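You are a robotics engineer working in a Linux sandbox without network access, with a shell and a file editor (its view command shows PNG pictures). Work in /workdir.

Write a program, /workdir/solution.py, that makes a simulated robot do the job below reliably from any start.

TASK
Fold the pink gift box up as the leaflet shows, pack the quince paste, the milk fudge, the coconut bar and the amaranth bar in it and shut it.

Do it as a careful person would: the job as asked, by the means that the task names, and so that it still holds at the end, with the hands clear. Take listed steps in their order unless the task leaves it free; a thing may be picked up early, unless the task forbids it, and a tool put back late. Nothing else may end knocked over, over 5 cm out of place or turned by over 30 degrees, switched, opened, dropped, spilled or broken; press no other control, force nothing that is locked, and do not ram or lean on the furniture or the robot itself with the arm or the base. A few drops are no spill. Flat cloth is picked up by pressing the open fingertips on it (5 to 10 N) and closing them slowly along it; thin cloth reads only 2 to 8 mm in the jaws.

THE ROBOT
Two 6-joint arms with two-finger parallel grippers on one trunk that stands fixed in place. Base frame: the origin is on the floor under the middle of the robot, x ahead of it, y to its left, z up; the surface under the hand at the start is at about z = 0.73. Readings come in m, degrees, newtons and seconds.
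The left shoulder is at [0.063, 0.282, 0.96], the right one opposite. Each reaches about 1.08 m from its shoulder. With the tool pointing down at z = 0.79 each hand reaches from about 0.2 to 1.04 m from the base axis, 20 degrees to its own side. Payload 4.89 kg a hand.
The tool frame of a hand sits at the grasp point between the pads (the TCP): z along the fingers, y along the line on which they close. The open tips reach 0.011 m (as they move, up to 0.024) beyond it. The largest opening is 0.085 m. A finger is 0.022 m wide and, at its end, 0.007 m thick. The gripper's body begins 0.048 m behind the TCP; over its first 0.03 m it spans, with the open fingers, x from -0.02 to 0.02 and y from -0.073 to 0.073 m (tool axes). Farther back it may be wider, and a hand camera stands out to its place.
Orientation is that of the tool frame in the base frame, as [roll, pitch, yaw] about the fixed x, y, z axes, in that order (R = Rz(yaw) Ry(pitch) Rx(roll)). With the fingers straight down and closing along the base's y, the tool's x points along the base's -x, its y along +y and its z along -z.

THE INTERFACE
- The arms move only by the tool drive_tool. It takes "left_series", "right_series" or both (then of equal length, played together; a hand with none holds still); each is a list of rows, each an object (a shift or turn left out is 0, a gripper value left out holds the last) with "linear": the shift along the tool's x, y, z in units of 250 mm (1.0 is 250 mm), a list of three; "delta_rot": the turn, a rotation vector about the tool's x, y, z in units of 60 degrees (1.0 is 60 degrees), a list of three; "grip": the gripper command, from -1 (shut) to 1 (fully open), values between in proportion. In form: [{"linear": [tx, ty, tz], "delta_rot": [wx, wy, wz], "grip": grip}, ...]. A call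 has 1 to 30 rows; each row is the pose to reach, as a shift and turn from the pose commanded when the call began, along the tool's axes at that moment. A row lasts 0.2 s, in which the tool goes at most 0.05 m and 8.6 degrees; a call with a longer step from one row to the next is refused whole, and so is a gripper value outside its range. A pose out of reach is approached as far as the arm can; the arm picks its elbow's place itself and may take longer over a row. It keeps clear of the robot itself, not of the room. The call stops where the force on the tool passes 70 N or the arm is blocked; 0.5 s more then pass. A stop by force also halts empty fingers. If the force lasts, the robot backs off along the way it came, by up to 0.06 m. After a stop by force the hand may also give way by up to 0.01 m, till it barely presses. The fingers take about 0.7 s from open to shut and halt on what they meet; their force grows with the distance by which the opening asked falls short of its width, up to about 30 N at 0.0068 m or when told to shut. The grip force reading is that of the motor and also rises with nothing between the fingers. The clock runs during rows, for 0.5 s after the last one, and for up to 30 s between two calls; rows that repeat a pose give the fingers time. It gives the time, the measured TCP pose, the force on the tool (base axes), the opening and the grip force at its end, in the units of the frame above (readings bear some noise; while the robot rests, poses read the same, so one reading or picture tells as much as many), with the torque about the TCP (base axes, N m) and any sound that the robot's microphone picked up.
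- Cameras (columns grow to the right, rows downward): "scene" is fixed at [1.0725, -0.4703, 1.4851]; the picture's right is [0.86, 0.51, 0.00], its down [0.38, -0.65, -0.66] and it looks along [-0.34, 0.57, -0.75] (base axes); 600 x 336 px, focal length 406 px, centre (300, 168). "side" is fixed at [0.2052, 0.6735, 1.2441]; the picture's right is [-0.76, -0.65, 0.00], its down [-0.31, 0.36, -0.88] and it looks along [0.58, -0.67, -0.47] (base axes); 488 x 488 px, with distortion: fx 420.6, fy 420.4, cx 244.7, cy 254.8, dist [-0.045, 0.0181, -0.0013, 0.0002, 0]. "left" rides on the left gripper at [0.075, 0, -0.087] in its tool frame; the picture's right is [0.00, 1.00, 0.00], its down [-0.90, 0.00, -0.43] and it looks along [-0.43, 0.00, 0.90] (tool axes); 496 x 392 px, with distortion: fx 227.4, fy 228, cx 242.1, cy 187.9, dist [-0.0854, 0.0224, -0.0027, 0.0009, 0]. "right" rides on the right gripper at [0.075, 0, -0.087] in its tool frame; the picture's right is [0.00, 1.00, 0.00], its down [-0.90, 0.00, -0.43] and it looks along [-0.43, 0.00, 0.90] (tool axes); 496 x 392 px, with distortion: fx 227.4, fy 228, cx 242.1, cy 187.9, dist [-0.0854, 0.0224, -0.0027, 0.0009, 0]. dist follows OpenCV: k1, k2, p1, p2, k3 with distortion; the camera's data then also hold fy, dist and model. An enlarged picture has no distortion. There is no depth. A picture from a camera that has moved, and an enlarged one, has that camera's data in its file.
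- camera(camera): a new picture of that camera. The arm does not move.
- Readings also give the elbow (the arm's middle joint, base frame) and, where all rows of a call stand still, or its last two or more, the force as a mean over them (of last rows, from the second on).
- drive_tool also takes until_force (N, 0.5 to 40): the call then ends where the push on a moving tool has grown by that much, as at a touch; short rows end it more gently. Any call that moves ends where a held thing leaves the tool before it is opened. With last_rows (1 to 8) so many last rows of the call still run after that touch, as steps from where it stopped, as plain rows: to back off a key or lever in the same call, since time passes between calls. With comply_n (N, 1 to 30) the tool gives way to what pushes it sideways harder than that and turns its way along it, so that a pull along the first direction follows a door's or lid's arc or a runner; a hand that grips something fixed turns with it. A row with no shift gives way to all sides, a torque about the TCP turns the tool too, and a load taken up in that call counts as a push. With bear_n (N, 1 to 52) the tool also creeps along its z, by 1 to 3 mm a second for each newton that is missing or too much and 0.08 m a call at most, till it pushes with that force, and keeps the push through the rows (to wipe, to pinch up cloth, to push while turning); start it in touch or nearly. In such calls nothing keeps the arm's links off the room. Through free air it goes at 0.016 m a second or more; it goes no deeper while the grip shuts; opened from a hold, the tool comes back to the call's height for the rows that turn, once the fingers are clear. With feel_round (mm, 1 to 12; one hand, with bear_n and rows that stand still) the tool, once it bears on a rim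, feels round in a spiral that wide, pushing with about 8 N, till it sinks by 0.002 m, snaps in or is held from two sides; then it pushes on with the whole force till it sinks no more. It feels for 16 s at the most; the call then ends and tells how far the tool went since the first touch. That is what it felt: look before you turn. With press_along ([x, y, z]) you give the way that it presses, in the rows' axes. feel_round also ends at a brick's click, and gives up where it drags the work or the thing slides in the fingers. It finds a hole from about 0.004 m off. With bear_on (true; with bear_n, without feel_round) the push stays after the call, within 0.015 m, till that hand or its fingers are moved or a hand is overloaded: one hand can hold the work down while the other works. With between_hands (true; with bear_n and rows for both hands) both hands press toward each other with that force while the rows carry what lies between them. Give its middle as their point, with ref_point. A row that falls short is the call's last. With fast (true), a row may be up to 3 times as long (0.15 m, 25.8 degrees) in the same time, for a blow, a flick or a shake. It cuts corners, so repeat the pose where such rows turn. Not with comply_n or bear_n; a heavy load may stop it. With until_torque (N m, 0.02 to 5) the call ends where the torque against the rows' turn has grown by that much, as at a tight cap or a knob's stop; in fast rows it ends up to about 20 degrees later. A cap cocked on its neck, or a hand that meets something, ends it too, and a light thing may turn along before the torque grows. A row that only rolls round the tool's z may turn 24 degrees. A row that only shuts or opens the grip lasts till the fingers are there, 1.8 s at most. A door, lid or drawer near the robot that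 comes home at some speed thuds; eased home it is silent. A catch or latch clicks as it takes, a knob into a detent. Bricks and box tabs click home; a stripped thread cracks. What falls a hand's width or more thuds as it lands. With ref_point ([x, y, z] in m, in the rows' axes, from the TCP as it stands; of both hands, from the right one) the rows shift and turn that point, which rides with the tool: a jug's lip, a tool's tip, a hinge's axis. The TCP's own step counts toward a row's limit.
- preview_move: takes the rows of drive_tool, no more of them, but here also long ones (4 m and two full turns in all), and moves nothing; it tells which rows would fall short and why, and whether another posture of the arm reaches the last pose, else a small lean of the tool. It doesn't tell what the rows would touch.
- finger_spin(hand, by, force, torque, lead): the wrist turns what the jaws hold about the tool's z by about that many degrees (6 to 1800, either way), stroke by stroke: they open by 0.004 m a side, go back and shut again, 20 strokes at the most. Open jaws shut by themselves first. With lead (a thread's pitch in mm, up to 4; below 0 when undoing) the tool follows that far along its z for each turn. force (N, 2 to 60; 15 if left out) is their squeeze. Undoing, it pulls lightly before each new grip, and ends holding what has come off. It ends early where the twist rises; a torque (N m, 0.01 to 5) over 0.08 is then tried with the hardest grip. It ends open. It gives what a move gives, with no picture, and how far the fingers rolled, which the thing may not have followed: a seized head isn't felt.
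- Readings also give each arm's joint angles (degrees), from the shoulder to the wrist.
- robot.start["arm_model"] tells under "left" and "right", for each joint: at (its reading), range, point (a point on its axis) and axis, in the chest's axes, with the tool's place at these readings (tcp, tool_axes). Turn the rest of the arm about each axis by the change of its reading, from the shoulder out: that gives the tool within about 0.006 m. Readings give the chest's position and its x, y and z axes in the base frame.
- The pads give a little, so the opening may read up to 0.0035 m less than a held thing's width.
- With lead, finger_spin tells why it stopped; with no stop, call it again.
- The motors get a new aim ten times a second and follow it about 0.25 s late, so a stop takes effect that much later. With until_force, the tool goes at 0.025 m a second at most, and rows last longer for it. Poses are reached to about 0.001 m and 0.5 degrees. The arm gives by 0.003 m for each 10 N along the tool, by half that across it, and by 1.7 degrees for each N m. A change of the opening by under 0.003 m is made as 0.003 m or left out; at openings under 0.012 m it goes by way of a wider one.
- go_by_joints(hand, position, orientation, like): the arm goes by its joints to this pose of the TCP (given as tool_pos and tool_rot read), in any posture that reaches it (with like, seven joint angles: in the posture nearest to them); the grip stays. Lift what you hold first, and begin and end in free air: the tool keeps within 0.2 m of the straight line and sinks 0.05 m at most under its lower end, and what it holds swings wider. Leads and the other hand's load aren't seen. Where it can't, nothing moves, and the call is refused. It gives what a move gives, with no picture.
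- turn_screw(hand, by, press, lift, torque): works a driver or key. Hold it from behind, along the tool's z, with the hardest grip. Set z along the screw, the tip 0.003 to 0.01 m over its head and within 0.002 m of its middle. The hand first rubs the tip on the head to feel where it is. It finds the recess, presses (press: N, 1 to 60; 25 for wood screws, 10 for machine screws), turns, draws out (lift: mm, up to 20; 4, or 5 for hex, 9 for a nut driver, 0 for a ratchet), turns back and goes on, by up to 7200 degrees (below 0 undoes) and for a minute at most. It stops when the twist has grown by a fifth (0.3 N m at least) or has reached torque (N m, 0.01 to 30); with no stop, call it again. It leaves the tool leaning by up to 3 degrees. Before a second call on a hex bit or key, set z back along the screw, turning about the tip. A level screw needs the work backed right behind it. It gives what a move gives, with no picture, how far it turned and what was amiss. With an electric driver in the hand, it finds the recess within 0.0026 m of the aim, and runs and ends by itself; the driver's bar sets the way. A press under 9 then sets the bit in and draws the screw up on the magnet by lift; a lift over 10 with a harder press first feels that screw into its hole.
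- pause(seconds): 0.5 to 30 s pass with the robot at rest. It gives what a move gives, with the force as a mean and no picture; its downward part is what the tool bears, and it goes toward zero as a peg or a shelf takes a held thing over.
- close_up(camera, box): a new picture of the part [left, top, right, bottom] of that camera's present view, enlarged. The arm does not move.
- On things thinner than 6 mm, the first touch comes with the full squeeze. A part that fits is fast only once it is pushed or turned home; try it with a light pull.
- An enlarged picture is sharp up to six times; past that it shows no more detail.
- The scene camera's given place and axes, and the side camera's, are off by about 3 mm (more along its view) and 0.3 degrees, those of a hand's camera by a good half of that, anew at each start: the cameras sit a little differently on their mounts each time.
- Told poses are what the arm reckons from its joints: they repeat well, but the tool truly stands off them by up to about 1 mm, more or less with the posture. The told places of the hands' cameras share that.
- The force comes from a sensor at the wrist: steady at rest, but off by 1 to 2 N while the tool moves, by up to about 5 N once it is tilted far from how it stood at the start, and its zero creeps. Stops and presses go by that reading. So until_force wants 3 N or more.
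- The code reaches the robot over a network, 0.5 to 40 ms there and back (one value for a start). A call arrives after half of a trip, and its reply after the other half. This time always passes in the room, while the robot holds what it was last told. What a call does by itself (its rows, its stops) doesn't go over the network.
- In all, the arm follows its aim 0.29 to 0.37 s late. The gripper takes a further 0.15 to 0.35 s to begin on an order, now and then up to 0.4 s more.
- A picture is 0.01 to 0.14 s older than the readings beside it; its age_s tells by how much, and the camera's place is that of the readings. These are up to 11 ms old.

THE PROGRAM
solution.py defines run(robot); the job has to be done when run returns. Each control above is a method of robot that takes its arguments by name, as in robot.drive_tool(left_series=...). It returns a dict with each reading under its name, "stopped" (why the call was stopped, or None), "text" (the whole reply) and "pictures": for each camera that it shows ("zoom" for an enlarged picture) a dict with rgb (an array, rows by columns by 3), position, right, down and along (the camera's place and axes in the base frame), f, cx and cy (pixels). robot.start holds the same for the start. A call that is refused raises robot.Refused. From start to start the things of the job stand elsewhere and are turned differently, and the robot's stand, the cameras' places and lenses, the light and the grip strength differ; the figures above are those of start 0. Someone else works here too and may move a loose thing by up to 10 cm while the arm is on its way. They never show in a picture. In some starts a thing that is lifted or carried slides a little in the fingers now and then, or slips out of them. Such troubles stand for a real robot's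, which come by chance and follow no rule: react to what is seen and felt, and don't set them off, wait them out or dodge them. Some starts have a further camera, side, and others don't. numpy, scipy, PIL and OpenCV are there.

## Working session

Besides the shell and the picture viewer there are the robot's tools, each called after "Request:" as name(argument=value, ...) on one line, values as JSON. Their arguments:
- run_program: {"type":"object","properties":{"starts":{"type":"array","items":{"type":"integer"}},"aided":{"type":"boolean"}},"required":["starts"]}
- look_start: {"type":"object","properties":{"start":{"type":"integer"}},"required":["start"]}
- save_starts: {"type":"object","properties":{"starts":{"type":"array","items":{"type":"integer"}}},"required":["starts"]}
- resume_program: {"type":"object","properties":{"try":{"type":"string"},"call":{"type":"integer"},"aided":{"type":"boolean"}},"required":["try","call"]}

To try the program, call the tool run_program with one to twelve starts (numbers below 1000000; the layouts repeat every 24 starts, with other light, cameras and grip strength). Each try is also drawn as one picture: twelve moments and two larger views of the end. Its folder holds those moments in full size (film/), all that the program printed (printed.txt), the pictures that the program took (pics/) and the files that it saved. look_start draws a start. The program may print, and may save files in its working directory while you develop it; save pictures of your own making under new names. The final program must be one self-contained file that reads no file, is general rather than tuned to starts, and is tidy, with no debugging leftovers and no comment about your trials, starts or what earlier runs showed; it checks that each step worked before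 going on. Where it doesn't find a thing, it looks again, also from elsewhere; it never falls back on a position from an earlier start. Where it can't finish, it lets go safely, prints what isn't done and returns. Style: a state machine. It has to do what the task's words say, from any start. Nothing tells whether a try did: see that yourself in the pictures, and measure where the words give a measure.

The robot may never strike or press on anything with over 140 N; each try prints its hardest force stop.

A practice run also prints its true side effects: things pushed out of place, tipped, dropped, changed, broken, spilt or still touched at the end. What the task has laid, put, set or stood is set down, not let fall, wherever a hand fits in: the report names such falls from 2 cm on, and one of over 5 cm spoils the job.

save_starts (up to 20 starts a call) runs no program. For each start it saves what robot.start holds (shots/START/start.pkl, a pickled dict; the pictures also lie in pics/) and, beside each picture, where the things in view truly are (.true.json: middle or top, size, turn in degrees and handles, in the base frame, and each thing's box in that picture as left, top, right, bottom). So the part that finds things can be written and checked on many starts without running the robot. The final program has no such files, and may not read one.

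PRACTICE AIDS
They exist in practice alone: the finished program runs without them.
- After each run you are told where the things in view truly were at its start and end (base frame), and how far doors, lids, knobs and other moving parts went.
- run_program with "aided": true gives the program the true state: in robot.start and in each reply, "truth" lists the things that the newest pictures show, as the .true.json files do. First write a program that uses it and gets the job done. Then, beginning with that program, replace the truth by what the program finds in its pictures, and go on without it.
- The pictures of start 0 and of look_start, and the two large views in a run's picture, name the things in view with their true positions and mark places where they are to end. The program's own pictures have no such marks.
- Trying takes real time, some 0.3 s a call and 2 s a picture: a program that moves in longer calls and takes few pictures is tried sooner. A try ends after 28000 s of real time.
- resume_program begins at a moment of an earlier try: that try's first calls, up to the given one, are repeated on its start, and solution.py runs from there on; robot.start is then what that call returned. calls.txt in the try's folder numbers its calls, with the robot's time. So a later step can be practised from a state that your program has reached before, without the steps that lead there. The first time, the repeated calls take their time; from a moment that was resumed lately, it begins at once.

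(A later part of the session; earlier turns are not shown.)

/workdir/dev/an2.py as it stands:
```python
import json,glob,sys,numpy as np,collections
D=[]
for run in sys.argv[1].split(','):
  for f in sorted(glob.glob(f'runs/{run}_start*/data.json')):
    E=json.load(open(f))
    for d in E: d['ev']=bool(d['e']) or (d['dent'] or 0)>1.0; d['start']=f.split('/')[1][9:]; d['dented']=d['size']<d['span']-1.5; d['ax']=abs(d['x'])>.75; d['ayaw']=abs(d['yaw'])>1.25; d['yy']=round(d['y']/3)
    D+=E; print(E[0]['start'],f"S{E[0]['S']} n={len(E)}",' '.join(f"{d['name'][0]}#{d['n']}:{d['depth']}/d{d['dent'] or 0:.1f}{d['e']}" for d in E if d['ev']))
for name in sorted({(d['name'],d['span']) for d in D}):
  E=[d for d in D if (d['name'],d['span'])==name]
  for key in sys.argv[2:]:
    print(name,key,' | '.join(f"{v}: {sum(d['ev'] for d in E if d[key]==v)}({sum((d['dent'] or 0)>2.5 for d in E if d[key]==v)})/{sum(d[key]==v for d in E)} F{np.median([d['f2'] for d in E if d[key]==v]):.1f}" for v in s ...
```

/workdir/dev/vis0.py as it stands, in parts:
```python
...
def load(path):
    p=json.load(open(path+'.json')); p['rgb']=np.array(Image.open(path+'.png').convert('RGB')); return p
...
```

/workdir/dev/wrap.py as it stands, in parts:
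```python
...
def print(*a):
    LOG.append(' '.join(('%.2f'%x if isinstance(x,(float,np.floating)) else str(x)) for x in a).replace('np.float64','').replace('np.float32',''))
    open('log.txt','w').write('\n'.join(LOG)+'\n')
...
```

Request:
run_program(starts=[20,22,23,15,9,13,16,21], aided=true)

```text
start 20: the program ran to its end; ended at 308 s after 238 calls; force stops 0; side effects: sweet fudge broken; picture: runs/069_start20/film.png
truly, at the start (base frame, m): pink gift box middle [0.687, -0.026, 0.731], turned -67.0 degrees; quince paste middle [0.69, 0.252, 0.739], turned -162.0 degrees; pink gift box inside top [0.691, -0.024, 0.732], turned -67.0 degrees; milk fudge middle [0.715, -0.289, 0.739], turned 136.0 degrees; coconut bar middle [0.803, -0.253, 0.739], turned 172.0 degrees; amaranth bar middle [0.84, 0.209, 0.739], turned -30.0 degrees; brass wing nut middle [0.79, 0.397, 0.83], turned -90.0 degrees; pink gift box left inner wall middle [0.621, 0.129, 0.731], turned to 0.0 degrees (shut 90.0, open 0.0); pink gift box left wall top middle [0.632, 0.103, 0.731], turned to 0.0 degrees (shut 90.0, open 0.0); mill bridge middle [0.79, 0.461, 0.819], turned -90.0 degrees; pink gift box right front ear middle [0.657, -0.155, 0.731], turned to -0.0 degrees (shut 90.0, open 0.0); pink gift box left back ear middle [0.717, 0.103, 0.731], turned to 0.0 degrees (shut 90.0, open 0.0); pink gift box left outer wall middle [0.643, 0.077, 0.731], turned to -0.0 degrees (shut 90.0, open 0.0); pink gift box left lid wing middle [0.796, 0.126, 0.731], turned to 0.0 degrees (shut 90.0, open 0.0); pink gift box right inner wall middle [0.753, -0.181, 0.731], turned to 0.0 degrees (shut 90.0, open 0.0); pink gift box right wall top middle [0.742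, -0.155, 0.731], turned to 0.0 degrees (shut 90.0, open 0.0)
truly, at the end (base frame, m): pink gift box middle [0.687, -0.026, 0.731], turned -67.0 degrees; quince paste middle [0.69, 0.252, 0.739], turned -162.0 degrees; pink gift box inside top [0.691, -0.024, 0.732], turned -67.0 degrees; milk fudge middle [0.714, -0.288, 0.739], turned 135.0 degrees; coconut bar middle [0.803, -0.253, 0.739], turned 172.0 degrees; amaranth bar middle [0.84, 0.209, 0.739], turned -30.0 degrees; pink gift box right front ear middle [0.657, -0.155, 0.731], turned to -0.0 degrees (shut 90.0, open 0.0); brass wing nut middle [0.79, 0.397, 0.83], turned -90.0 degrees; pink gift box left inner wall middle [0.621, 0.129, 0.731], turned to 0.0 degrees (shut 90.0, open 0.0); pink gift box left wall top middle [0.632, 0.103, 0.731], turned to 0.0 degrees (shut 90.0, open 0.0); pink gift box right inner wall middle [0.753, -0.181, 0.731], turned to 0.0 degrees (shut 90.0, open 0.0); pink gift box right wall top middle [0.742, -0.155, 0.731], turned to 0.0 degrees (shut 90.0, open 0.0); pink gift box right outer wall middle [0.731, -0.129, 0.731], turned to -0.0 degrees (shut 90.0, open 0.0); mill bridge middle [0.79, 0.461, 0.819], turned -90.0 degrees; pink gift box left outer wall middle [0.643, 0.077, 0.731], turned to -0.0 degrees (shut 90.0, open 0.0); pink gift box left back ear middle [0.717, 0.103, 0.731], turned to 0.0 degrees (shut 90.0, open 0.0)
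truly, parts that move: pink gift box left inner wall turns from 90 (shut) to 0 (open) degrees: 0 at the start, 0 to 0 on the way, 0 at the end; pink gift box left wall top turns from 90 (shut) to 0 (open) degrees: 0 at the start, 0 to 0 on the way, 0 at the end; pink gift box right front ear turns from 90 (shut) to 0 (open) degrees: -0 at the start, -0 to -0 on the way, -0 at the end; pink gift box left back ear turns from 90 (shut) to 0 (open) degrees: 0 at the start, 0 to 0 on the way, 0 at the end; pink gift box left outer wall turns from 90 (shut) to 0 (open) degrees: -0 at the start, -0 to -0 on the way, -0 at the end; pink gift box left lid wing turns from 90 (shut) to 0 (open) degrees: 0 at the start, 0 to 0 on the way, 0 at the end; pink gift box right inner wall turns from 90 (shut) to 0 (open) degrees: 0 at the start, 0 to 0 on the way, 0 at the end; pink gift box right wall top turns from 90 (shut) to 0 (open) degrees: 0 at the start, 0 to 0 on the way, 0 at the end

start 22: the program ran to its end; ended at 489 s after 345 calls; force stops 0; side effects: sweet fudge broken; picture: runs/069_start22/film.png
truly, at the start (base frame, m): pink gift box middle [0.771, -0.097, 0.731], turned -99.0 degrees; quince paste middle [0.939, 0.091, 0.739], turned -11.0 degrees; pink gift box inside top [0.775, -0.098, 0.732], turned -99.0 degrees; milk fudge middle [0.936, -0.335, 0.739], turned -94.0 degrees; coconut bar middle [0.845, -0.317, 0.739], turned -23.0 degrees; amaranth bar middle [0.752, 0.155, 0.739], turned -65.0 degrees; brass wing nut middle [0.84, 0.347, 0.83], turned -90.0 degrees; pink gift box left front ear middle [0.71, 0.02, 0.731], turned to -0.0 degrees (shut 90.0, open 0.0); mill bridge middle [0.84, 0.411, 0.819], turned -90.0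 degrees; pink gift box right inner wall middle [0.745, -0.263, 0.731], turned to 0.0 degrees (shut 90.0, open 0.0); pink gift box left inner wall middle [0.797, 0.069, 0.731], turned to 0.0 degrees (shut 90.0, open 0.0); pink gift box left wall top middle [0.793, 0.042, 0.731], turned to 0.0 degrees (shut 90.0, open 0.0); pink gift box right wall top middle [0.749, -0.236, 0.731], turned to 0.0 degrees (shut 90.0, open 0.0); pink gift box left outer wall middle [0.788, 0.014, 0.731], turned to -0.0 degrees (shut 90.0, open 0.0); brass wing nut middle [0.84, 0.475, 0.83], turned -90.0 degrees; pink gift box right outer wall middle [0.753, -0.208, 0.731], turned to -0.0 degrees (shut 90.0, open 0.0)
truly, at the end (base frame, m): pink gift box middle [0.771, -0.097, 0.731], turned -99.0 degrees; quince paste middle [0.939, 0.091, 0.739], turned -11.0 degrees; pink gift box inside top [0.775, -0.098, 0.732], turned -99.0 degrees; milk fudge middle [0.939, -0.336, 0.739], turned -93.0 degrees; coconut bar middle [0.845, -0.317, 0.739], turned -23.0 degrees; amaranth bar middle [0.752, 0.155, 0.739], turned -65.0 degrees; pink gift box right front ear middle [0.677, -0.19, 0.731], turned to -0.0 degrees (shut 90.0, open 0.0); pink gift box right inner wall middle [0.745, -0.263, 0.731], turned to 0.0 degrees (shut 90.0, open 0.0); pink gift box right wall top middle [0.749, -0.236, 0.731], turned to 0.0 degrees (shut 90.0, open 0.0); brass wing nut middle [0.84, 0.347, 0.83], turned -90.0 degrees; pink gift box right outer wall middle [0.753, -0.208, 0.731], turned to -0.0 degrees (shut 90.0, open 0.0); mill bridge middle [0.84, 0.411, 0.819], turned -90.0 degrees; pink gift box right back ear middle [0.831, -0.215, 0.731], turned to 0.0 degrees (shut 90.0, open 0.0); pink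 gift box front wall middle [0.693, -0.085, 0.731], turned to 0.0 degrees (shut 90.0, open 0.0); brass wing nut middle [0.84, 0.475, 0.83], turned -90.0 degrees; pink gift box left inner wall middle [0.797, 0.069, 0.731], turned to 0.0 degrees (shut 90.0, open 0.0)
truly, parts that move: pink gift box left front ear turns from 90 (shut) to 0 (open) degrees: -0 at the start, -0 to -0 on the way, -0 at the end; pink gift box right inner wall turns from 90 (shut) to 0 (open) degrees: 0 at the start, 0 to 0 on the way, 0 at the end; pink gift box left inner wall turns from 90 (shut) to 0 (open) degrees: 0 at the start, 0 to 0 on the way, 0 at the end; pink gift box left wall top turns from 90 (shut) to 0 (open) degrees: 0 at the start, 0 to 0 on the way, 0 at the end; pink gift box right wall top turns from 90 (shut) to 0 (open) degrees: 0 at the start, 0 to 0 on the way, 0 at the end; pink gift box left outer wall turns from 90 (shut) to 0 (open) degrees: -0 at the start, -0 to -0 on the way, -0 at the end; pink gift box right outer wall turns from 90 (shut) to 0 (open) degrees: -0 at the start, -0 to -0 on the way, -0 at the end; pink gift box right back ear turns from 90 (shut) to 0 (open) degrees: 0 at the start, 0 to 0 on the way, 0 at the end

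start 23: the program ran to its end; ended at 875 s after 597 calls; force stops 0; side effects: sweet fudge broken; picture: runs/069_start23/film.png
truly, at the start (base frame, m): pink gift box middle [0.79, -0.079, 0.731], turned -50.0 degrees; quince paste middle [0.711, 0.154, 0.739], turned 104.0 degrees; pink gift box inside top [0.793, -0.076, 0.732], turned -50.0 degrees; milk fudge middle [0.933, -0.307, 0.739], turned 137.0 degrees; coconut bar middle [0.852, -0.345, 0.739], turned -117.0 degrees; amaranth bar middle [0.91, 0.106, 0.741], turned 7.0 degrees; pink gift box left inner wall middle [0.683, 0.051, 0.731], turned to 0.0 degrees (shut 90.0, open 0.0); pink gift box left wall top middle [0.7, 0.029, 0.731], turned to 0.0 degrees (shut 90.0, open 0.0); pink gift box left front ear middle [0.662, -0.046, 0.731], turned to -0.0 degrees (shut 90.0, open 0.0); pink gift box left outer wall middle [0.718, 0.008, 0.731], turned to 0.0 degrees (shut 90.0, open 0.0); brass wing nut middle [0.79, 0.297, 0.83], turned -90.0 degrees; pink gift box left back ear middle [0.782, 0.053, 0.731], turned to 0.0 degrees (shut 90.0, open 0.0); mill bridge middle [0.79, 0.361, 0.819], turned -90.0 degrees; pink gift box right front ear middle [0.797, -0.211, 0.731], turned to -0.0 degrees (shut 90.0, open 0.0); pink gift box front wall middle [0.729, -0.129, 0.731], turned to -0.0 degrees (shut 90.0, open 0.0); pink gift box left lid wing middle [0.851, 0.097, 0.731], turned to 0.0 degrees (shut 90.0, open 0.0)
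truly, at the end (base frame, m): pink gift box middle [0.79, -0.079, 0.731], turned -50.0 degrees; quince paste middle [0.711, 0.154, 0.739], turned 104.0 degrees; pink gift box inside top [0.793, -0.076, 0.732], turned -50.0 degrees; milk fudge middle [0.935, -0.297, 0.739], turned 135.0 degrees; coconut bar middle [0.852, -0.345, 0.739], turned -117.0 degrees; amaranth bar middle [0.91, 0.106, 0.741], turned 7.0 degrees; pink gift box left inner wall middle [0.683, 0.051, 0.731], turned to 0.0 degrees (shut 90.0, open 0.0); brass wing nut middle [0.79, 0.297, 0.83], turned -90.0 degrees; pink gift box left wall top middle [0.7, 0.029, 0.731], turned to 0.0 degrees (shut 90.0, open 0.0); pink gift box left outer wall middle [0.718, 0.008, 0.731], turned to 0.0 degrees (shut 90.0, open 0.0); mill bridge middle [0.79, 0.361, 0.819], turned -90.0 degrees; pink gift box left back ear middle [0.782, 0.053, 0.731], turned to 0.0 degrees (shut 90.0, open 0.0); pink gift box left front ear middle [0.662, -0.046, 0.731], turned to -0.0 degrees (shut 90.0, open 0.0); pink gift box left lid wing middle [0.851, 0.097, 0.731], turned to 0.0 degrees (shut 90.0, open 0.0); brass wing nut middle [0.79, 0.425, 0.83], turned -90.0 degrees; new grinding disc middle [0.87, 0.221, 0.742], turned -90.0 degrees
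truly, parts that move: pink gift box left inner wall turns from 90 (shut) to 0 (open) degrees: 0 at the start, 0 to 0 on the way, 0 at the end; pink gift box left wall top turns from 90 (shut) to 0 (open) degrees: 0 at the start, 0 to 0 on the way, 0 at the end; pink gift box left front ear turns from 90 (shut) to 0 (open) degrees: -0 at the start, -0 to -0 on the way, -0 at the end; pink gift box left outer wall turns from 90 (shut) to 0 (open) degrees: 0 at the start, 0 to 0 on the way, 0 at the end; pink gift box left back ear turns from 90 (shut) to 0 (open) degrees: 0 at the start, 0 to 0 on the way, 0 at the end; pink gift box right front ear turns from 90 (shut) to 0 (open) degrees: -0 at the start, -0 to -0 on the way, -0 at the end; pink gift box front wall turns from 90 (shut) to 0 (open) degrees: -0 at the start, -0 to -0 on the way, -0 at the end; pink gift box left lid wing turns from 90 (shut) to 0 (open) degrees: 0 at the start, 0 to 0 on the way, 0 at the end

start 15: the program ran to its end; ended at 402 s after 293 calls; force stops 0; side effects: sweet fudge broken; picture: runs/069_start15/film.png
truly, at the start (base frame, m): pink gift box middle [0.798, -0.119, 0.731], turned -105.0 degrees; quince paste middle [0.783, 0.16, 0.739], turned 129.0 degrees; pink gift box inside top [0.802, -0.121, 0.732], turned -105.0 degrees; milk fudge middle [0.823, -0.366, 0.739], turned 136.0 degrees; coconut bar middle [0.961, -0.307, 0.74], turned -51.0 degrees; amaranth bar middle [0.955, 0.03, 0.739], turned 84.0 degrees; pink gift box right inner wall middle [0.753, -0.282, 0.731], turned to 0.0 degrees (shut 90.0, open 0.0); pink gift box right wall top middle [0.761, -0.255, 0.731], turned to 0.0 degrees (shut 90.0, open 0.0); pink gift box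 right outer wall middle [0.768, -0.227, 0.731], turned to 0.0 degrees (shut 90.0, open 0.0); pink gift box right front ear middle [0.695, -0.202, 0.731], turned to -0.0 degrees (shut 90.0, open 0.0); pink gift box right back ear middle [0.845, -0.243, 0.731], turned to 0.0 degrees (shut 90.0, open 0.0); brass wing nut middle [0.84, 0.297, 0.83], turned -90.0 degrees; mill bridge middle [0.84, 0.361, 0.819], turned -90.0 degrees; pink gift box right lid wing middle [0.926, -0.255, 0.731], turned to -0.0 degrees (shut 90.0, open 0.0); pink gift box front wall middle [0.722, -0.099, 0.731], turned to -0.0 degrees (shut 90.0, open 0.0); brass wing nut middle [0.84, 0.425, 0.83], turned -90.0 degrees
truly, at the end (base frame, m): pink gift box middle [0.798, -0.119, 0.731], turned -105.0 degrees; quince paste middle [0.783, 0.16, 0.739], turned 129.0 degrees; pink gift box inside top [0.802, -0.121, 0.732], turned -105.0 degrees; milk fudge middle [0.824, -0.362, 0.739], turned 137.0 degrees; coconut bar middle [0.961, -0.307, 0.74], turned -51.0 degrees; amaranth bar middle [0.955, 0.03, 0.739], turned 84.0 degrees; pink gift box right inner wall middle [0.753, -0.282, 0.731], turned to 0.0 degrees (shut 90.0, open 0.0); brass wing nut middle [0.84, 0.297, 0.83], turned -90.0 degrees; pink gift box right wall top middle [0.761, -0.255, 0.731], turned to 0.0 degrees (shut 90.0, open 0.0); pink gift box left front ear middle [0.751, 0.004, 0.731], turned to -0.0 degrees (shut 90.0, open 0.0); pink gift box right front ear middle [0.695, -0.202, 0.731], turned to -0.0 degrees (shut 90.0, open 0.0); pink gift box right outer wall middle [0.768, -0.227, 0.731], turned to 0.0 degrees (shut 90.0, open 0.0); mill bridge middle [0.84, 0.361, 0.819], turned -90.0 degrees; pink gift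 box left inner wall middle [0.842, 0.043, 0.731], turned to 0.0 degrees (shut 90.0, open 0.0); pink gift box left wall top middle [0.835, 0.016, 0.731], turned to -0.0 degrees (shut 90.0, open 0.0); pink gift box left outer wall middle [0.828, -0.011, 0.731], turned to -0.0 degrees (shut 90.0, open 0.0)
truly, parts that move: pink gift box right inner wall turns from 90 (shut) to 0 (open) degrees: 0 at the start, 0 to 0 on the way, 0 at the end; pink gift box right wall top turns from 90 (shut) to 0 (open) degrees: 0 at the start, 0 to 0 on the way, 0 at the end; pink gift box right outer wall turns from 90 (shut) to 0 (open) degrees: 0 at the start, 0 to 0 on the way, 0 at the end; pink gift box right front ear turns from 90 (shut) to 0 (open) degrees: -0 at the start, -0 to -0 on the way, -0 at the end; pink gift box right back ear turns from 90 (shut) to 0 (open) degrees: 0 at the start, 0 to 0 on the way, 0 at the end; pink gift box right lid wing turns from 90 (shut) to 0 (open) degrees: -0 at the start, -0 to -0 on the way, -0 at the end; pink gift box front wall turns from 90 (shut) to 0 (open) degrees: -0 at the start, -0 to -0 on the way, -0 at the end; pink gift box left front ear turns from 90 (shut) to 0 (open) degrees: -0 at the start, -0 to -0 on the way, -0 at the end

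start 9: the program ran to its end; ended at 740 s after 494 calls; force stops 0; side effects: none; picture: runs/069_start9/film.png
truly, at the start (base frame, m): pink gift box middle [0.826, -0.011, 0.731], turned 96.0 degrees; quince paste middle [0.624, 0.314, 0.739], turned 10.0 degrees; pink gift box inside top [0.822, -0.012, 0.732], turned 96.0 degrees; milk fudge middle [0.802, -0.267, 0.739], turned 130.0 degrees; coconut bar middle [0.626, -0.275, 0.739], turned -68.0 degrees; amaranth bar middle [0.679, 0.181, 0.739], turned -30.0 degrees; brass wing nut middle [0.74, 0.397, 0.83], turned -90.0 degrees; pink gift box left lid wing middle [0.678, -0.125, 0.731], turned to 0.0 degrees (shut 90.0, open 0.0); pink gift box tuck flap middle [0.595, -0.037, 0.731], turned to -0.0 degrees (shut 90.0, open 0.0); mill bridge middle [0.74, 0.461, 0.819], turned -90.0 degrees; pink gift box lid middle [0.669, -0.029, 0.731], turned to -0.0 degrees (shut 90.0, open 0.0); brass wing nut middle [0.74, 0.525, 0.83], turned -90.0 degrees; pink gift box left back ear middle [0.76, -0.126, 0.731], turned to 0.0 degrees (shut 90.0, open 0.0); new grinding disc middle [0.82, 0.321, 0.742], turned -90.0 degrees; pink gift box back wall middle [0.747, -0.02, 0.731], turned to -0.0 degrees (shut 90.0, open 0.0); pink gift box right lid wing middle [0.657, 0.067, 0.731], turned to 0.0 degrees (shut 90.0, open 0.0)
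truly, at the end (base frame, m): pink gift box middle [0.826, -0.011, 0.731], turned 96.0 degrees; quince paste middle [0.624, 0.314, 0.739], turned 10.0 degrees; pink gift box inside top [0.822, -0.012, 0.732], turned 96.0 degrees; milk fudge middle [0.804, -0.26, 0.739], turned 128.0 degrees; coconut bar middle [0.626, -0.275, 0.739], turned -68.0 degrees; amaranth bar middle [0.679, 0.181, 0.739], turned -30.0 degrees; brass wing nut middle [0.74, 0.397, 0.83], turned -90.0 degrees; mill bridge middle [0.74, 0.461, 0.819], turned -90.0 degrees; pink gift box left lid wing middle [0.678, -0.125, 0.731], turned to 0.0 degrees (shut 90.0, open 0.0); pink gift box right lid wing middle [0.657, 0.067, 0.731], turned to 0.0 degrees (shut 90.0, open 0.0); pink gift box tuck flap middle [0.595, -0.037, 0.731], turned to -0.0 degrees (shut 90.0, open 0.0); brass wing nut middle [0.74, 0.525, 0.83], turned -90.0 degrees; pink gift box left back ear middle [0.76, -0.126, 0.731], turned to 0.0 degrees (shut 90.0, open 0.0); new grinding disc middle [0.82, 0.321, 0.742], turned -90.0 degrees; pink gift box right back ear middle [0.737, 0.086, 0.731], turned to 0.0 degrees (shut 90.0, open 0.0); pink gift box lid middle [0.669, -0.029, 0.731], turned to -0.0 degrees (shut 90.0, open 0.0)
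truly, parts that move: pink gift box left lid wing turns from 90 (shut) to 0 (open) degrees: 0 at the start, 0 to 0 on the way, 0 at the end; pink gift box tuck flap turns from 90 (shut) to 0 (open) degrees: -0 at the start, -0 to -0 on the way, -0 at the end; pink gift box lid turns from 90 (shut) to 0 (open) degrees: -0 at the start, -0 to -0 on the way, -0 at the end; pink gift box left back ear turns from 90 (shut) to 0 (open) degrees: 0 at the start, 0 to 0 on the way, 0 at the end; pink gift box back wall turns from 90 (shut) to 0 (open) degrees: -0 at the start, -0 to -0 on the way, -0 at the end; pink gift box right lid wing turns from 90 (shut) to 0 (open) degrees: 0 at the start, 0 to 0 on the way, 0 at the end; pink gift box right back ear turns from 90 (shut) to 0 (open) degrees: 0 at the start, 0 to 0 on the way, 0 at the end; pink gift box right outer wall turns from 90 (shut) to 0 (open) degrees: -0 at the start, -0 to -0 on the way, -0 at the end

start 13: the program ran to its end; ended at 831 s after 555 calls; force stops 0; side effects: sweet fudge broken; picture: runs/069_start13/film.png
truly, at the start (base frame, m): pink gift box middle [0.726, -0.032, 0.731], turned -68.0 degrees; quince paste middle [0.704, 0.214, 0.739], turned 148.0 degrees; pink gift box inside top [0.73, -0.03, 0.732], turned -68.0 degrees; milk fudge middle [0.743, -0.29, 0.739], turned 158.0 degrees; coconut bar middle [0.645, -0.258, 0.739], turned 111.0 degrees; amaranth bar middle [0.705, 0.318, 0.739], turned 65.0 degrees; brass wing nut middle [0.79, 0.397, 0.83], turned -90.0 degrees; mill bridge middle [0.79, 0.461, 0.819], turned -90.0 degrees; brass wing nut middle [0.79, 0.525, 0.83], turned -90.0 degrees; pink gift box right front ear middle [0.694,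 -0.16, 0.731], turned to -0.0 degrees (shut 90.0, open 0.0); new grinding disc middle [0.87, 0.321, 0.742], turned -90.0 degrees; pink gift box left inner wall middle [0.663, 0.124, 0.731], turned to 0.0 degrees (shut 90.0, open 0.0); pink gift box right inner wall middle [0.79, -0.187, 0.731], turned to 0.0 degrees (shut 90.0, open 0.0); pink gift box right wall top middle [0.779, -0.162, 0.731], turned to 0.0 degrees (shut 90.0, open 0.0); pink gift box right outer wall middle [0.769, -0.135, 0.731], turned to -0.0 degrees (shut 90.0, open 0.0); pink gift box left wall top middle [0.673, 0.098, 0.731], turned to 0.0 degrees (shut 90.0, open 0.0)
truly, at the end (base frame, m): pink gift box middle [0.726, -0.032, 0.731], turned -68.0 degrees; quince paste middle [0.704, 0.214, 0.739], turned 148.0 degrees; pink gift box inside top [0.73, -0.03, 0.732], turned -68.0 degrees; milk fudge middle [0.751, -0.276, 0.739], turned 156.0 degrees; coconut bar middle [0.645, -0.258, 0.739], turned 111.0 degrees; amaranth bar middle [0.705, 0.318, 0.739], turned 65.0 degrees; brass wing nut middle [0.79, 0.397, 0.83], turned -90.0 degrees; pink gift box right front ear middle [0.694, -0.16, 0.731], turned to -0.0 degrees (shut 90.0, open 0.0); pink gift box left inner wall middle [0.663, 0.124, 0.731], turned to 0.0 degrees (shut 90.0, open 0.0); pink gift box left wall top middle [0.673, 0.098, 0.731], turned to 0.0 degrees (shut 90.0, open 0.0); mill bridge middle [0.79, 0.461, 0.819], turned -90.0 degrees; pink gift box right inner wall middle [0.79, -0.187, 0.731], turned to 0.0 degrees (shut 90.0, open 0.0); pink gift box right wall top middle [0.779, -0.162, 0.731], turned to 0.0 degrees (shut 90.0, open 0.0); pink gift box right outer wall middle [0.769, -0.135, 0.731],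 turned to -0.0 degrees (shut 90.0, open 0.0); pink gift box front wall middle [0.653, -0.062, 0.731], turned to 0.0 degrees (shut 90.0, open 0.0); pink gift box left outer wall middle [0.684, 0.072, 0.731], turned to -0.0 degrees (shut 90.0, open 0.0)
truly, parts that move: pink gift box right front ear turns from 90 (shut) to 0 (open) degrees: -0 at the start, -0 to -0 on the way, -0 at the end; pink gift box left inner wall turns from 90 (shut) to 0 (open) degrees: 0 at the start, 0 to 0 on the way, 0 at the end; pink gift box right inner wall turns from 90 (shut) to 0 (open) degrees: 0 at the start, 0 to 0 on the way, 0 at the end; pink gift box right wall top turns from 90 (shut) to 0 (open) degrees: 0 at the start, 0 to 0 on the way, 0 at the end; pink gift box right outer wall turns from 90 (shut) to 0 (open) degrees: -0 at the start, -0 to -0 on the way, -0 at the end; pink gift box left wall top turns from 90 (shut) to 0 (open) degrees: 0 at the start, 0 to 0 on the way, 0 at the end; pink gift box left back ear turns from 90 (shut) to 0 (open) degrees: 0 at the start, 0 to 0 on the way, 0 at the end; pink gift box left lid wing turns from 90 (shut) to 0 (open) degrees: 0 at the start, 0 to 0 on the way, 0 at the end

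start 16: the program ran to its end; ended at 786 s after 514 calls; force stops 0; side effects: none; picture: runs/069_start16/film.png
truly, at the start (base frame, m): pink gift box middle [0.741, 0.153, 0.731], turned -109.0 degrees; quince paste middle [0.693, 0.345, 0.739], turned -51.0 degrees; pink gift box inside top [0.745, 0.152, 0.732], turned -109.0 degrees; milk fudge middle [0.895, -0.101, 0.739], turned -19.0 degrees; coconut bar middle [0.794, -0.161, 0.739], turned -106.0 degrees; amaranth bar middle [0.949, 0.277, 0.739], turned 85.0 degrees; brass wing nut middle [0.84, 0.497, 0.83], turned -90.0 degrees; pink gift box left front ear middle [0.702, 0.28, 0.731], turned to -0.0 degrees (shut 90.0, open 0.0); pink gift box left inner wall middle [0.796, 0.313, 0.731], turned to 0.0 degrees (shut 90.0, open 0.0); pink gift box left wall top middle [0.787, 0.286, 0.731], turned to 0.0 degrees (shut 90.0, open 0.0); pink gift box left outer wall middle [0.778, 0.259, 0.731], turned to -0.0 degrees (shut 90.0, open 0.0); mill bridge middle [0.84, 0.561, 0.819], turned -90.0 degrees; pink gift box right inner wall middle [0.687, -0.006, 0.731], turned to 0.0 degrees (shut 90.0, open 0.0); pink gift box front wall middle [0.667, 0.179, 0.731], turned to 0.0 degrees (shut 90.0, open 0.0); pink gift box right wall top middle [0.696, 0.021, 0.731], turned to 0.0 degrees (shut 90.0, open 0.0); pink gift box right outer wall middle [0.705, 0.048, 0.731], turned to -0.0 degrees (shut 90.0, open 0.0)
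truly, at the end (base frame, m): pink gift box middle [0.741, 0.153, 0.731], turned -109.0 degrees; quince paste middle [0.693, 0.345, 0.739], turned -51.0 degrees; pink gift box inside top [0.745, 0.152, 0.732], turned -109.0 degrees; milk fudge middle [0.83, -0.071, 0.739], turned -17.0 degrees; coconut bar middle [0.794, -0.161, 0.739], turned -106.0 degrees; amaranth bar middle [0.949, 0.277, 0.739], turned 85.0 degrees; pink gift box left front ear middle [0.702, 0.28, 0.731], turned to -0.0 degrees (shut 90.0, open 0.0); pink gift box left wall top middle [0.787, 0.286, 0.731], turned to 0.0 degrees (shut 90.0, open 0.0); pink gift box left inner wall middle [0.796, 0.313, 0.731], turned to 0.0 degrees (shut 90.0, open 0.0); pink gift box left outer wall middle [0.778, 0.259, 0.731], turned to -0.0 degrees (shut 90.0, open 0.0); pink gift box front wall middle [0.667, 0.179, 0.731], turned to 0.0 degrees (shut 90.0, open 0.0); brass wing nut middle [0.84, 0.497, 0.83], turned -90.0 degrees; pink gift box right inner wall middle [0.687, -0.006, 0.731], turned to 0.0 degrees (shut 90.0, open 0.0); pink gift box left back ear middle [0.85, 0.229, 0.731], turned to 0.0 degrees (shut 90.0, open 0.0); mill bridge middle [0.84, 0.561, 0.819], turned -90.0 degrees; pink gift box right wall top middle [0.696, 0.021, 0.731], turned to 0.0 degrees (shut 90.0, open 0.0)
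truly, parts that move: pink gift box left front ear turns from 90 (shut) to 0 (open) degrees: -0 at the start, -0 to -0 on the way, -0 at the end; pink gift box left inner wall turns from 90 (shut) to 0 (open) degrees: 0 at the start, 0 to 0 on the way, 0 at the end; pink gift box left wall top turns from 90 (shut) to 0 (open) degrees: 0 at the start, 0 to 0 on the way, 0 at the end; pink gift box left outer wall turns from 90 (shut) to 0 (open) degrees: -0 at the start, -0 to -0 on the way, -0 at the end; pink gift box right inner wall turns from 90 (shut) to 0 (open) degrees: 0 at the start, 0 to 0 on the way, 0 at the end; pink gift box front wall turns from 90 (shut) to 0 (open) degrees: 0 at the start, 0 to 0 on the way, 0 at the end; pink gift box right wall top turns from 90 (shut) to 0 (open) degrees: 0 at the start, 0 to 0 on the way, 0 at the end; pink gift box right outer wall turns from 90 (shut) to 0 (open) degrees: -0 at the start, -0 to -0 on the way, -0 at the end

start 21: the program ran to its end; ended at 745 s after 485 calls; force stops 0; side effects: none; picture: runs/069_start21/film.png
truly, at the start (base frame, m): pink gift box middle [0.851, -0.148, 0.731], turned 77.0 degrees; quince paste middle [0.708, 0.133, 0.739], turned 76.0 degrees; pink gift box inside top [0.847, -0.147, 0.732], turned 77.0 degrees; milk fudge middle [0.67, -0.357, 0.739], turned -44.0 degrees; coconut bar middle [0.903, -0.346, 0.739], turned -6.0 degrees; amaranth bar middle [0.659, 0.273, 0.739], turned -148.0 degrees; pink gift box left lid wing middle [0.674, -0.207, 0.731], turned to 0.0 degrees (shut 90.0, open 0.0); pink gift box right lid wing middle [0.717, -0.018, 0.731], turned to 0.0 degrees (shut 90.0, open 0.0); pink gift box tuck flap middle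 [0.624, -0.096, 0.731], turned to -0.0 degrees (shut 90.0, open 0.0); pink gift box left back ear middle [0.751, -0.235, 0.731], turned to 0.0 degrees (shut 90.0, open 0.0); pink gift box left inner wall middle [0.813, -0.312, 0.731], turned to 0.0 degrees (shut 90.0, open 0.0); brass wing nut middle [0.79, 0.347, 0.83], turned -90.0 degrees; pink gift box left wall top middle [0.82, -0.285, 0.731], turned to 0.0 degrees (shut 90.0, open 0.0); pink gift box lid middle [0.697, -0.113, 0.731], turned to -0.0 degrees (shut 90.0, open 0.0); pink gift box left outer wall middle [0.826, -0.257, 0.731], turned to -0.0 degrees (shut 90.0, open 0.0); pink gift box right back ear middle [0.799, -0.027, 0.731], turned to 0.0 degrees (shut 90.0, open 0.0)
truly, at the end (base frame, m): pink gift box middle [0.851, -0.148, 0.731], turned 77.0 degrees; quince paste middle [0.708, 0.133, 0.739], turned 76.0 degrees; pink gift box inside top [0.847, -0.147, 0.732], turned 77.0 degrees; milk fudge middle [0.676, -0.345, 0.739], turned -46.0 degrees; coconut bar middle [0.903, -0.346, 0.739], turned -6.0 degrees; amaranth bar middle [0.659, 0.273, 0.739], turned -148.0 degrees; pink gift box left lid wing middle [0.674, -0.207, 0.731], turned to 0.0 degrees (shut 90.0, open 0.0); brass wing nut middle [0.79, 0.347, 0.83], turned -90.0 degrees; pink gift box left back ear middle [0.751, -0.235, 0.731], turned to 0.0 degrees (shut 90.0, open 0.0); mill bridge middle [0.79, 0.411, 0.819], turned -90.0 degrees; pink gift box tuck flap middle [0.624, -0.096, 0.731], turned to -0.0 degrees (shut 90.0, open 0.0); pink gift box lid middle [0.697, -0.113, 0.731], turned to -0.0 degrees (shut 90.0, open 0.0); brass wing nut middle [0.79, 0.475, 0.83], turned -90.0 degrees; pink gift box left inner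 wall middle [0.813, -0.312, 0.731], turned to 0.0 degrees (shut 90.0, open 0.0); pink gift box left wall top middle [0.82, -0.285, 0.731], turned to 0.0 degrees (shut 90.0, open 0.0); pink gift box left outer wall middle [0.826, -0.257, 0.731], turned to -0.0 degrees (shut 90.0, open 0.0)
truly, parts that move: pink gift box left lid wing turns from 90 (shut) to 0 (open) degrees: 0 at the start, 0 to 0 on the way, 0 at the end; pink gift box right lid wing turns from 90 (shut) to 0 (open) degrees: 0 at the start, 0 to 0 on the way, 0 at the end; pink gift box tuck flap turns from 90 (shut) to 0 (open) degrees: -0 at the start, -0 to -0 on the way, -0 at the end; pink gift box left back ear turns from 90 (shut) to 0 (open) degrees: 0 at the start, 0 to 0 on the way, 0 at the end; pink gift box left inner wall turns from 90 (shut) to 0 (open) degrees: 0 at the start, 0 to 0 on the way, 0 at the end; pink gift box left wall top turns from 90 (shut) to 0 (open) degrees: 0 at the start, 0 to 0 on the way, 0 at the end; pink gift box lid turns from 90 (shut) to 0 (open) degrees: -0 at the start, -0 to -0 on the way, -0 at the end; pink gift box left outer wall turns from 90 (shut) to 0 (open) degrees: -0 at the start, -0 to -0 on the way, -0 at the end
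```

```bash
cd /workdir; python3 dev/an2.py 069 depth tilt pre z dented ax ayaw yy; python3 - <<'E'
import json,glob,numpy as np
for f in sorted(glob.glob('/workdir/runs/069_start*/data.json')):
    D=json.load(open(f)); print(f.split('/')[3][9:],'S',D[0]['S'],end=' ')
    for dep in (4.5,5.5,6.5,7.5):
        E=[d for d in D if d['depth']==dep and not d['e'] and (d['dent'] or 0)<1]
        if E: print(f"| {dep}: F{np.median([d['f2'] for d in E]):.1f} sq{np.median([d['size']-d['w2'] for d in E]):.1f}",end=' ')
    print('| final size %.1f'%D[-1]['size'])
E
```

```text
13 S33.2 n=72 m#4:6.5/d1.4 m#11:7.5/d1.6 m#21:4.5/d1.3*6
15 S32.5 n=21 m#3:7.5/d1.4 m#7:7.5/d2.0 m#12:5.5/d5.5*7 m#20:4.5/d4.2*6
16 S16.3 n=72 
20 S28.5 n=14 m#4:5.5/d5.8*6 m#7:4.5/d3.6*9 m#13:4.5/d4.3*8
21 S20.8 n=72 
22 S27.2 n=27 m#0:4.5/d3.0*8 m#2:4.5/d3.1*7 m#7:4.5/d2.5*8 m#18:4.5/d1.8*12 m#26:4.5/d2.6*8
23 S34.7 n=66 m#4:7.5/d2.7 m#16:5.5/d0.9*8 m#27:4.5/d0.7*8 m#32:4.5/d5.0*8 m#65:4.5/d4.2*11
9 S20.4 n=72 
('mil', 58.0) depth 4.5: 12(9)/86 F5.4 | 5.5: 3(2)/120 F7.2 | 6.5: 1(0)/99 F9.2 | 7.5: 4(1)/111 F11.9
('mil', 58.0) tilt 6: 12(8)/215 F8.5 | 20: 8(4)/201 F8.5
('mil', 58.0) pre 1.5: 3(2)/123 F8.6 | 5.0: 8(4)/145 F9.1 | 14.0: 9(6)/148 F8.2
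('mil', 58.0) z -1.5: 5(2)/204 F8.8 | 2.0: 15(10)/212 F8.3
('mil', 58.0) dented False: 6(3)/244 F8.2 | True: 14(9)/172 F8.9
('mil', 58.0) ax False: 9(6)/203 F8.5 | True: 11(6)/213 F8.5
('mil', 58.0) ayaw False: 12(6)/217 F8.3 | True: 8(6)/199 F8.8
('mil', 58.0) yy -1: 5(4)/100 F9.1 | 0: 8(5)/208 F8.5 | 1: 7(3)/108 F8.1
13 S 33.2 | 4.5: F5.7 sq2.8 | 5.5: F7.1 sq3.2 | 6.5: F9.1 sq3.6 | 7.5: F11.2 sq4.0 | final size 50.4
15 S 32.5 | 4.5: F5.2 sq3.1 | 5.5: F6.7 sq3.5 | 6.5: F8.9 sq4.0 | 7.5: F10.8 sq4.9 | final size 48.8
16 S 16.3 | 4.5: F5.3 sq1.9 | 5.5: F6.7 sq2.3 | 6.5: F8.0 sq3.0 | 7.5: F9.8 sq3.2 | final size 57.6
20 S 28.5 | 4.5: F6.6 sq2.8 | 5.5: F6.8 sq3.3 | 6.5: F11.0 sq3.6 | final size 47.8
21 S 20.8 | 4.5: F6.8 sq2.0 | 5.5: F9.0 sq2.4 | 6.5: F11.0 sq3.2 | 7.5: F13.9 sq3.3 | final size 57.1
22 S 27.2 | 4.5: F5.7 sq2.5 | 5.5: F8.2 sq3.2 | 6.5: F11.7 sq3.9 | 7.5: F15.1 sq4.3 | final size 47.1
23 S 34.7 | 4.5: F5.9 sq2.4 | 5.5: F8.5 sq2.9 | 6.5: F11.8 sq3.8 | 7.5: F15.4 sq3.9 | final size 47.8
9 S 20.4 | 4.5: F5.1 sq2.5 | 5.5: F6.7 sq3.0 | 6.5: F8.6 sq3.8 | 7.5: F10.8 sq4.1 | final size 58.0
```

```bash
cd /workdir; python3 - <<'E'
import json,glob,numpy as np,collections
C=collections.defaultdict(lambda:[0,0,0.])
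for f in sorted(glob.glob('/workdir/runs/069_start*/data.json')):
    D=json.load(open(f))
    if D[0]['S']<25: continue
    for d in D:
        ev=bool(d['e']) or (d['dent'] or 0)>1
        if ev or (d['dent'] or 0)>.35: print(f.split('/')[3][9:],d['n'],'dep',d['depth'],'pre',d['pre'],'z',d['z'],'tilt',d['tilt'],'dent %.1f'%d['dent'],d['e'],'w %.1f %.1f F %.1f %.1f'%(d['size']-d['w'],d['size']-d['w2'],d['f'],d['f2']))
        for k in ((d['depth'],'z',d['z']),(d['depth'],'pre',d['pre'])): C[k][0]+=ev; C[k][1]+=1
print(' '.join(f'{k}:{v[0]}/{v[1]}' for k,v in sorted(C.items())))
E
```

```text
13 4 dep 6.5 pre 1.5 z -1.5 tilt 6 dent 1.4  w 4.4 4.4 F 6.9 6.7
13 8 dep 4.5 pre 14.0 z 2.0 tilt 20 dent 0.7  w 3.0 3.0 F 3.1 3.7
13 11 dep 7.5 pre 5.0 z -1.5 tilt 6 dent 1.6  w 4.3 4.3 F 9.7 10.2
13 21 dep 4.5 pre 5.0 z 2.0 tilt 20 dent 1.3 *6 w -5.8 2.6 F 0.1 3.9
13 35 dep 6.5 pre 1.5 z 2.0 tilt 20 dent 0.9  w 3.7 3.7 F 6.5 6.0
13 47 dep 7.5 pre 14.0 z 2.0 tilt 6 dent 0.9  w 4.4 4.4 F 11.6 11.0
13 59 dep 6.5 pre 1.5 z 2.0 tilt 20 dent 0.7  w 3.5 3.5 F 8.7 8.5
13 71 dep 5.5 pre 5.0 z 2.0 tilt 6 dent 0.9  w 3.2 3.2 F 8.2 8.0
15 3 dep 7.5 pre 14.0 z 2.0 tilt 20 dent 1.4  w 5.2 5.2 F 7.3 7.4
15 7 dep 7.5 pre 14.0 z -1.5 tilt 20 dent 2.0  w 5.4 5.4 F 7.6 7.5
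15 12 dep 5.5 pre 14.0 z -1.5 tilt 6 dent 5.5 *7 w 5.4 5.4 F 0.1 0.0
15 14 dep 4.5 pre 1.5 z 2.0 tilt 6 dent 0.4  w 3.7 3.7 F 4.0 3.7
15 20 dep 4.5 pre 1.5 z -1.5 tilt 6 dent 4.2 *6 w 1.9 4.2 F 1.4 0.1
20 4 dep 5.5 pre 1.5 z 2.0 tilt 20 dent 5.8 *6 w 5.6 5.6 F 0.1 0.0
20 5 dep 4.5 pre 14.0 z -1.5 tilt 20 dent 0.9  w 3.4 3.4 F 4.2 4.0
20 7 dep 4.5 pre 14.0 z 2.0 tilt 6 dent 3.6 *9 w 0.7 3.7 F 0.1 1.4
20 13 dep 4.5 pre 14.0 z 2.0 tilt 6 dent 4.3 *8 w 3.3 4.3 F 0.7 0.2
22 0 dep 4.5 pre 5.0 z 2.0 tilt 6 dent 3.0 *8 w 2.4 5.3 F 3.9 27.3
22 2 dep 4.5 pre 5.0 z 2.0 tilt 6 dent 3.1 *7 w 2.5 2.5 F 0.1 0.1
22 7 dep 4.5 pre 5.0 z 2.0 tilt 20 dent 2.5 *8 w 2.1 4.3 F 0.0 1.8
22 18 dep 4.5 pre 5.0 z 2.0 tilt 20 dent 1.8 *12 w 2.9 3.8 F 1.1 2.2
22 23 dep 6.5 pre 5.0 z 2.0 tilt 20 dent 0.4  w 3.9 3.9 F 11.8 11.7
22 26 dep 4.5 pre 14.0 z 2.0 tilt 20 dent 2.6 *8 w 6.2 3.2 F 24.7 2.5
23 4 dep 7.5 pre 5.0 z 2.0 tilt 6 dent 2.7  w 6.0 6.0 F 6.6 6.2
23 11 dep 6.5 pre 1.5 z -1.5 tilt 6 dent 0.9  w 3.8 3.8 F 8.6 8.7
23 16 dep 5.5 pre 14.0 z 2.0 tilt 6 dent 0.9 *8 w 3.5 3.5 F 7.4 5.7
23 27 dep 4.5 pre 5.0 z 2.0 tilt 6 dent 0.7 *8 w 2.7 3.8 F 3.3 12.0
23 32 dep 4.5 pre 14.0 z 2.0 tilt 20 dent 5.0 *8 w 2.9 1.3 F 5.0 0.0
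23 65 dep 4.5 pre 14.0 z 2.0 tilt 6 dent 4.2 *11 w 2.3 4.6 F 0.0 0.8
(4.5, 'pre', 1.5):1/12 (4.5, 'pre', 5.0):6/16 (4.5, 'pre', 14.0):5/15 (4.5, 'z', -1.5):1/13 (4.5, 'z', 2.0):11/30 (5.5, 'pre', 1.5):1/21 (5.5, 'pre', 5.0):0/17 (5.5, 'pre', 14.0):2/24 (5.5, 'z', -1.5):1/24 (5.5, 'z', 2.0):2/38 (6.5, 'pre', 1.5):1/18 (6.5, 'pre', 5.0):0/19 (6.5, 'pre', 14.0):0/8 (6.5, 'z', -1.5):1/24 (6.5, 'z', 2.0):0/21 (7.5, 'pre', 1.5):0/15 (7.5, 'pre', 5.0):2/17 (7.5, 'pre', 14.0):2/18 (7.5, 'z', -1.5):2/26 (7.5, 'z', 2.0):2/24
```

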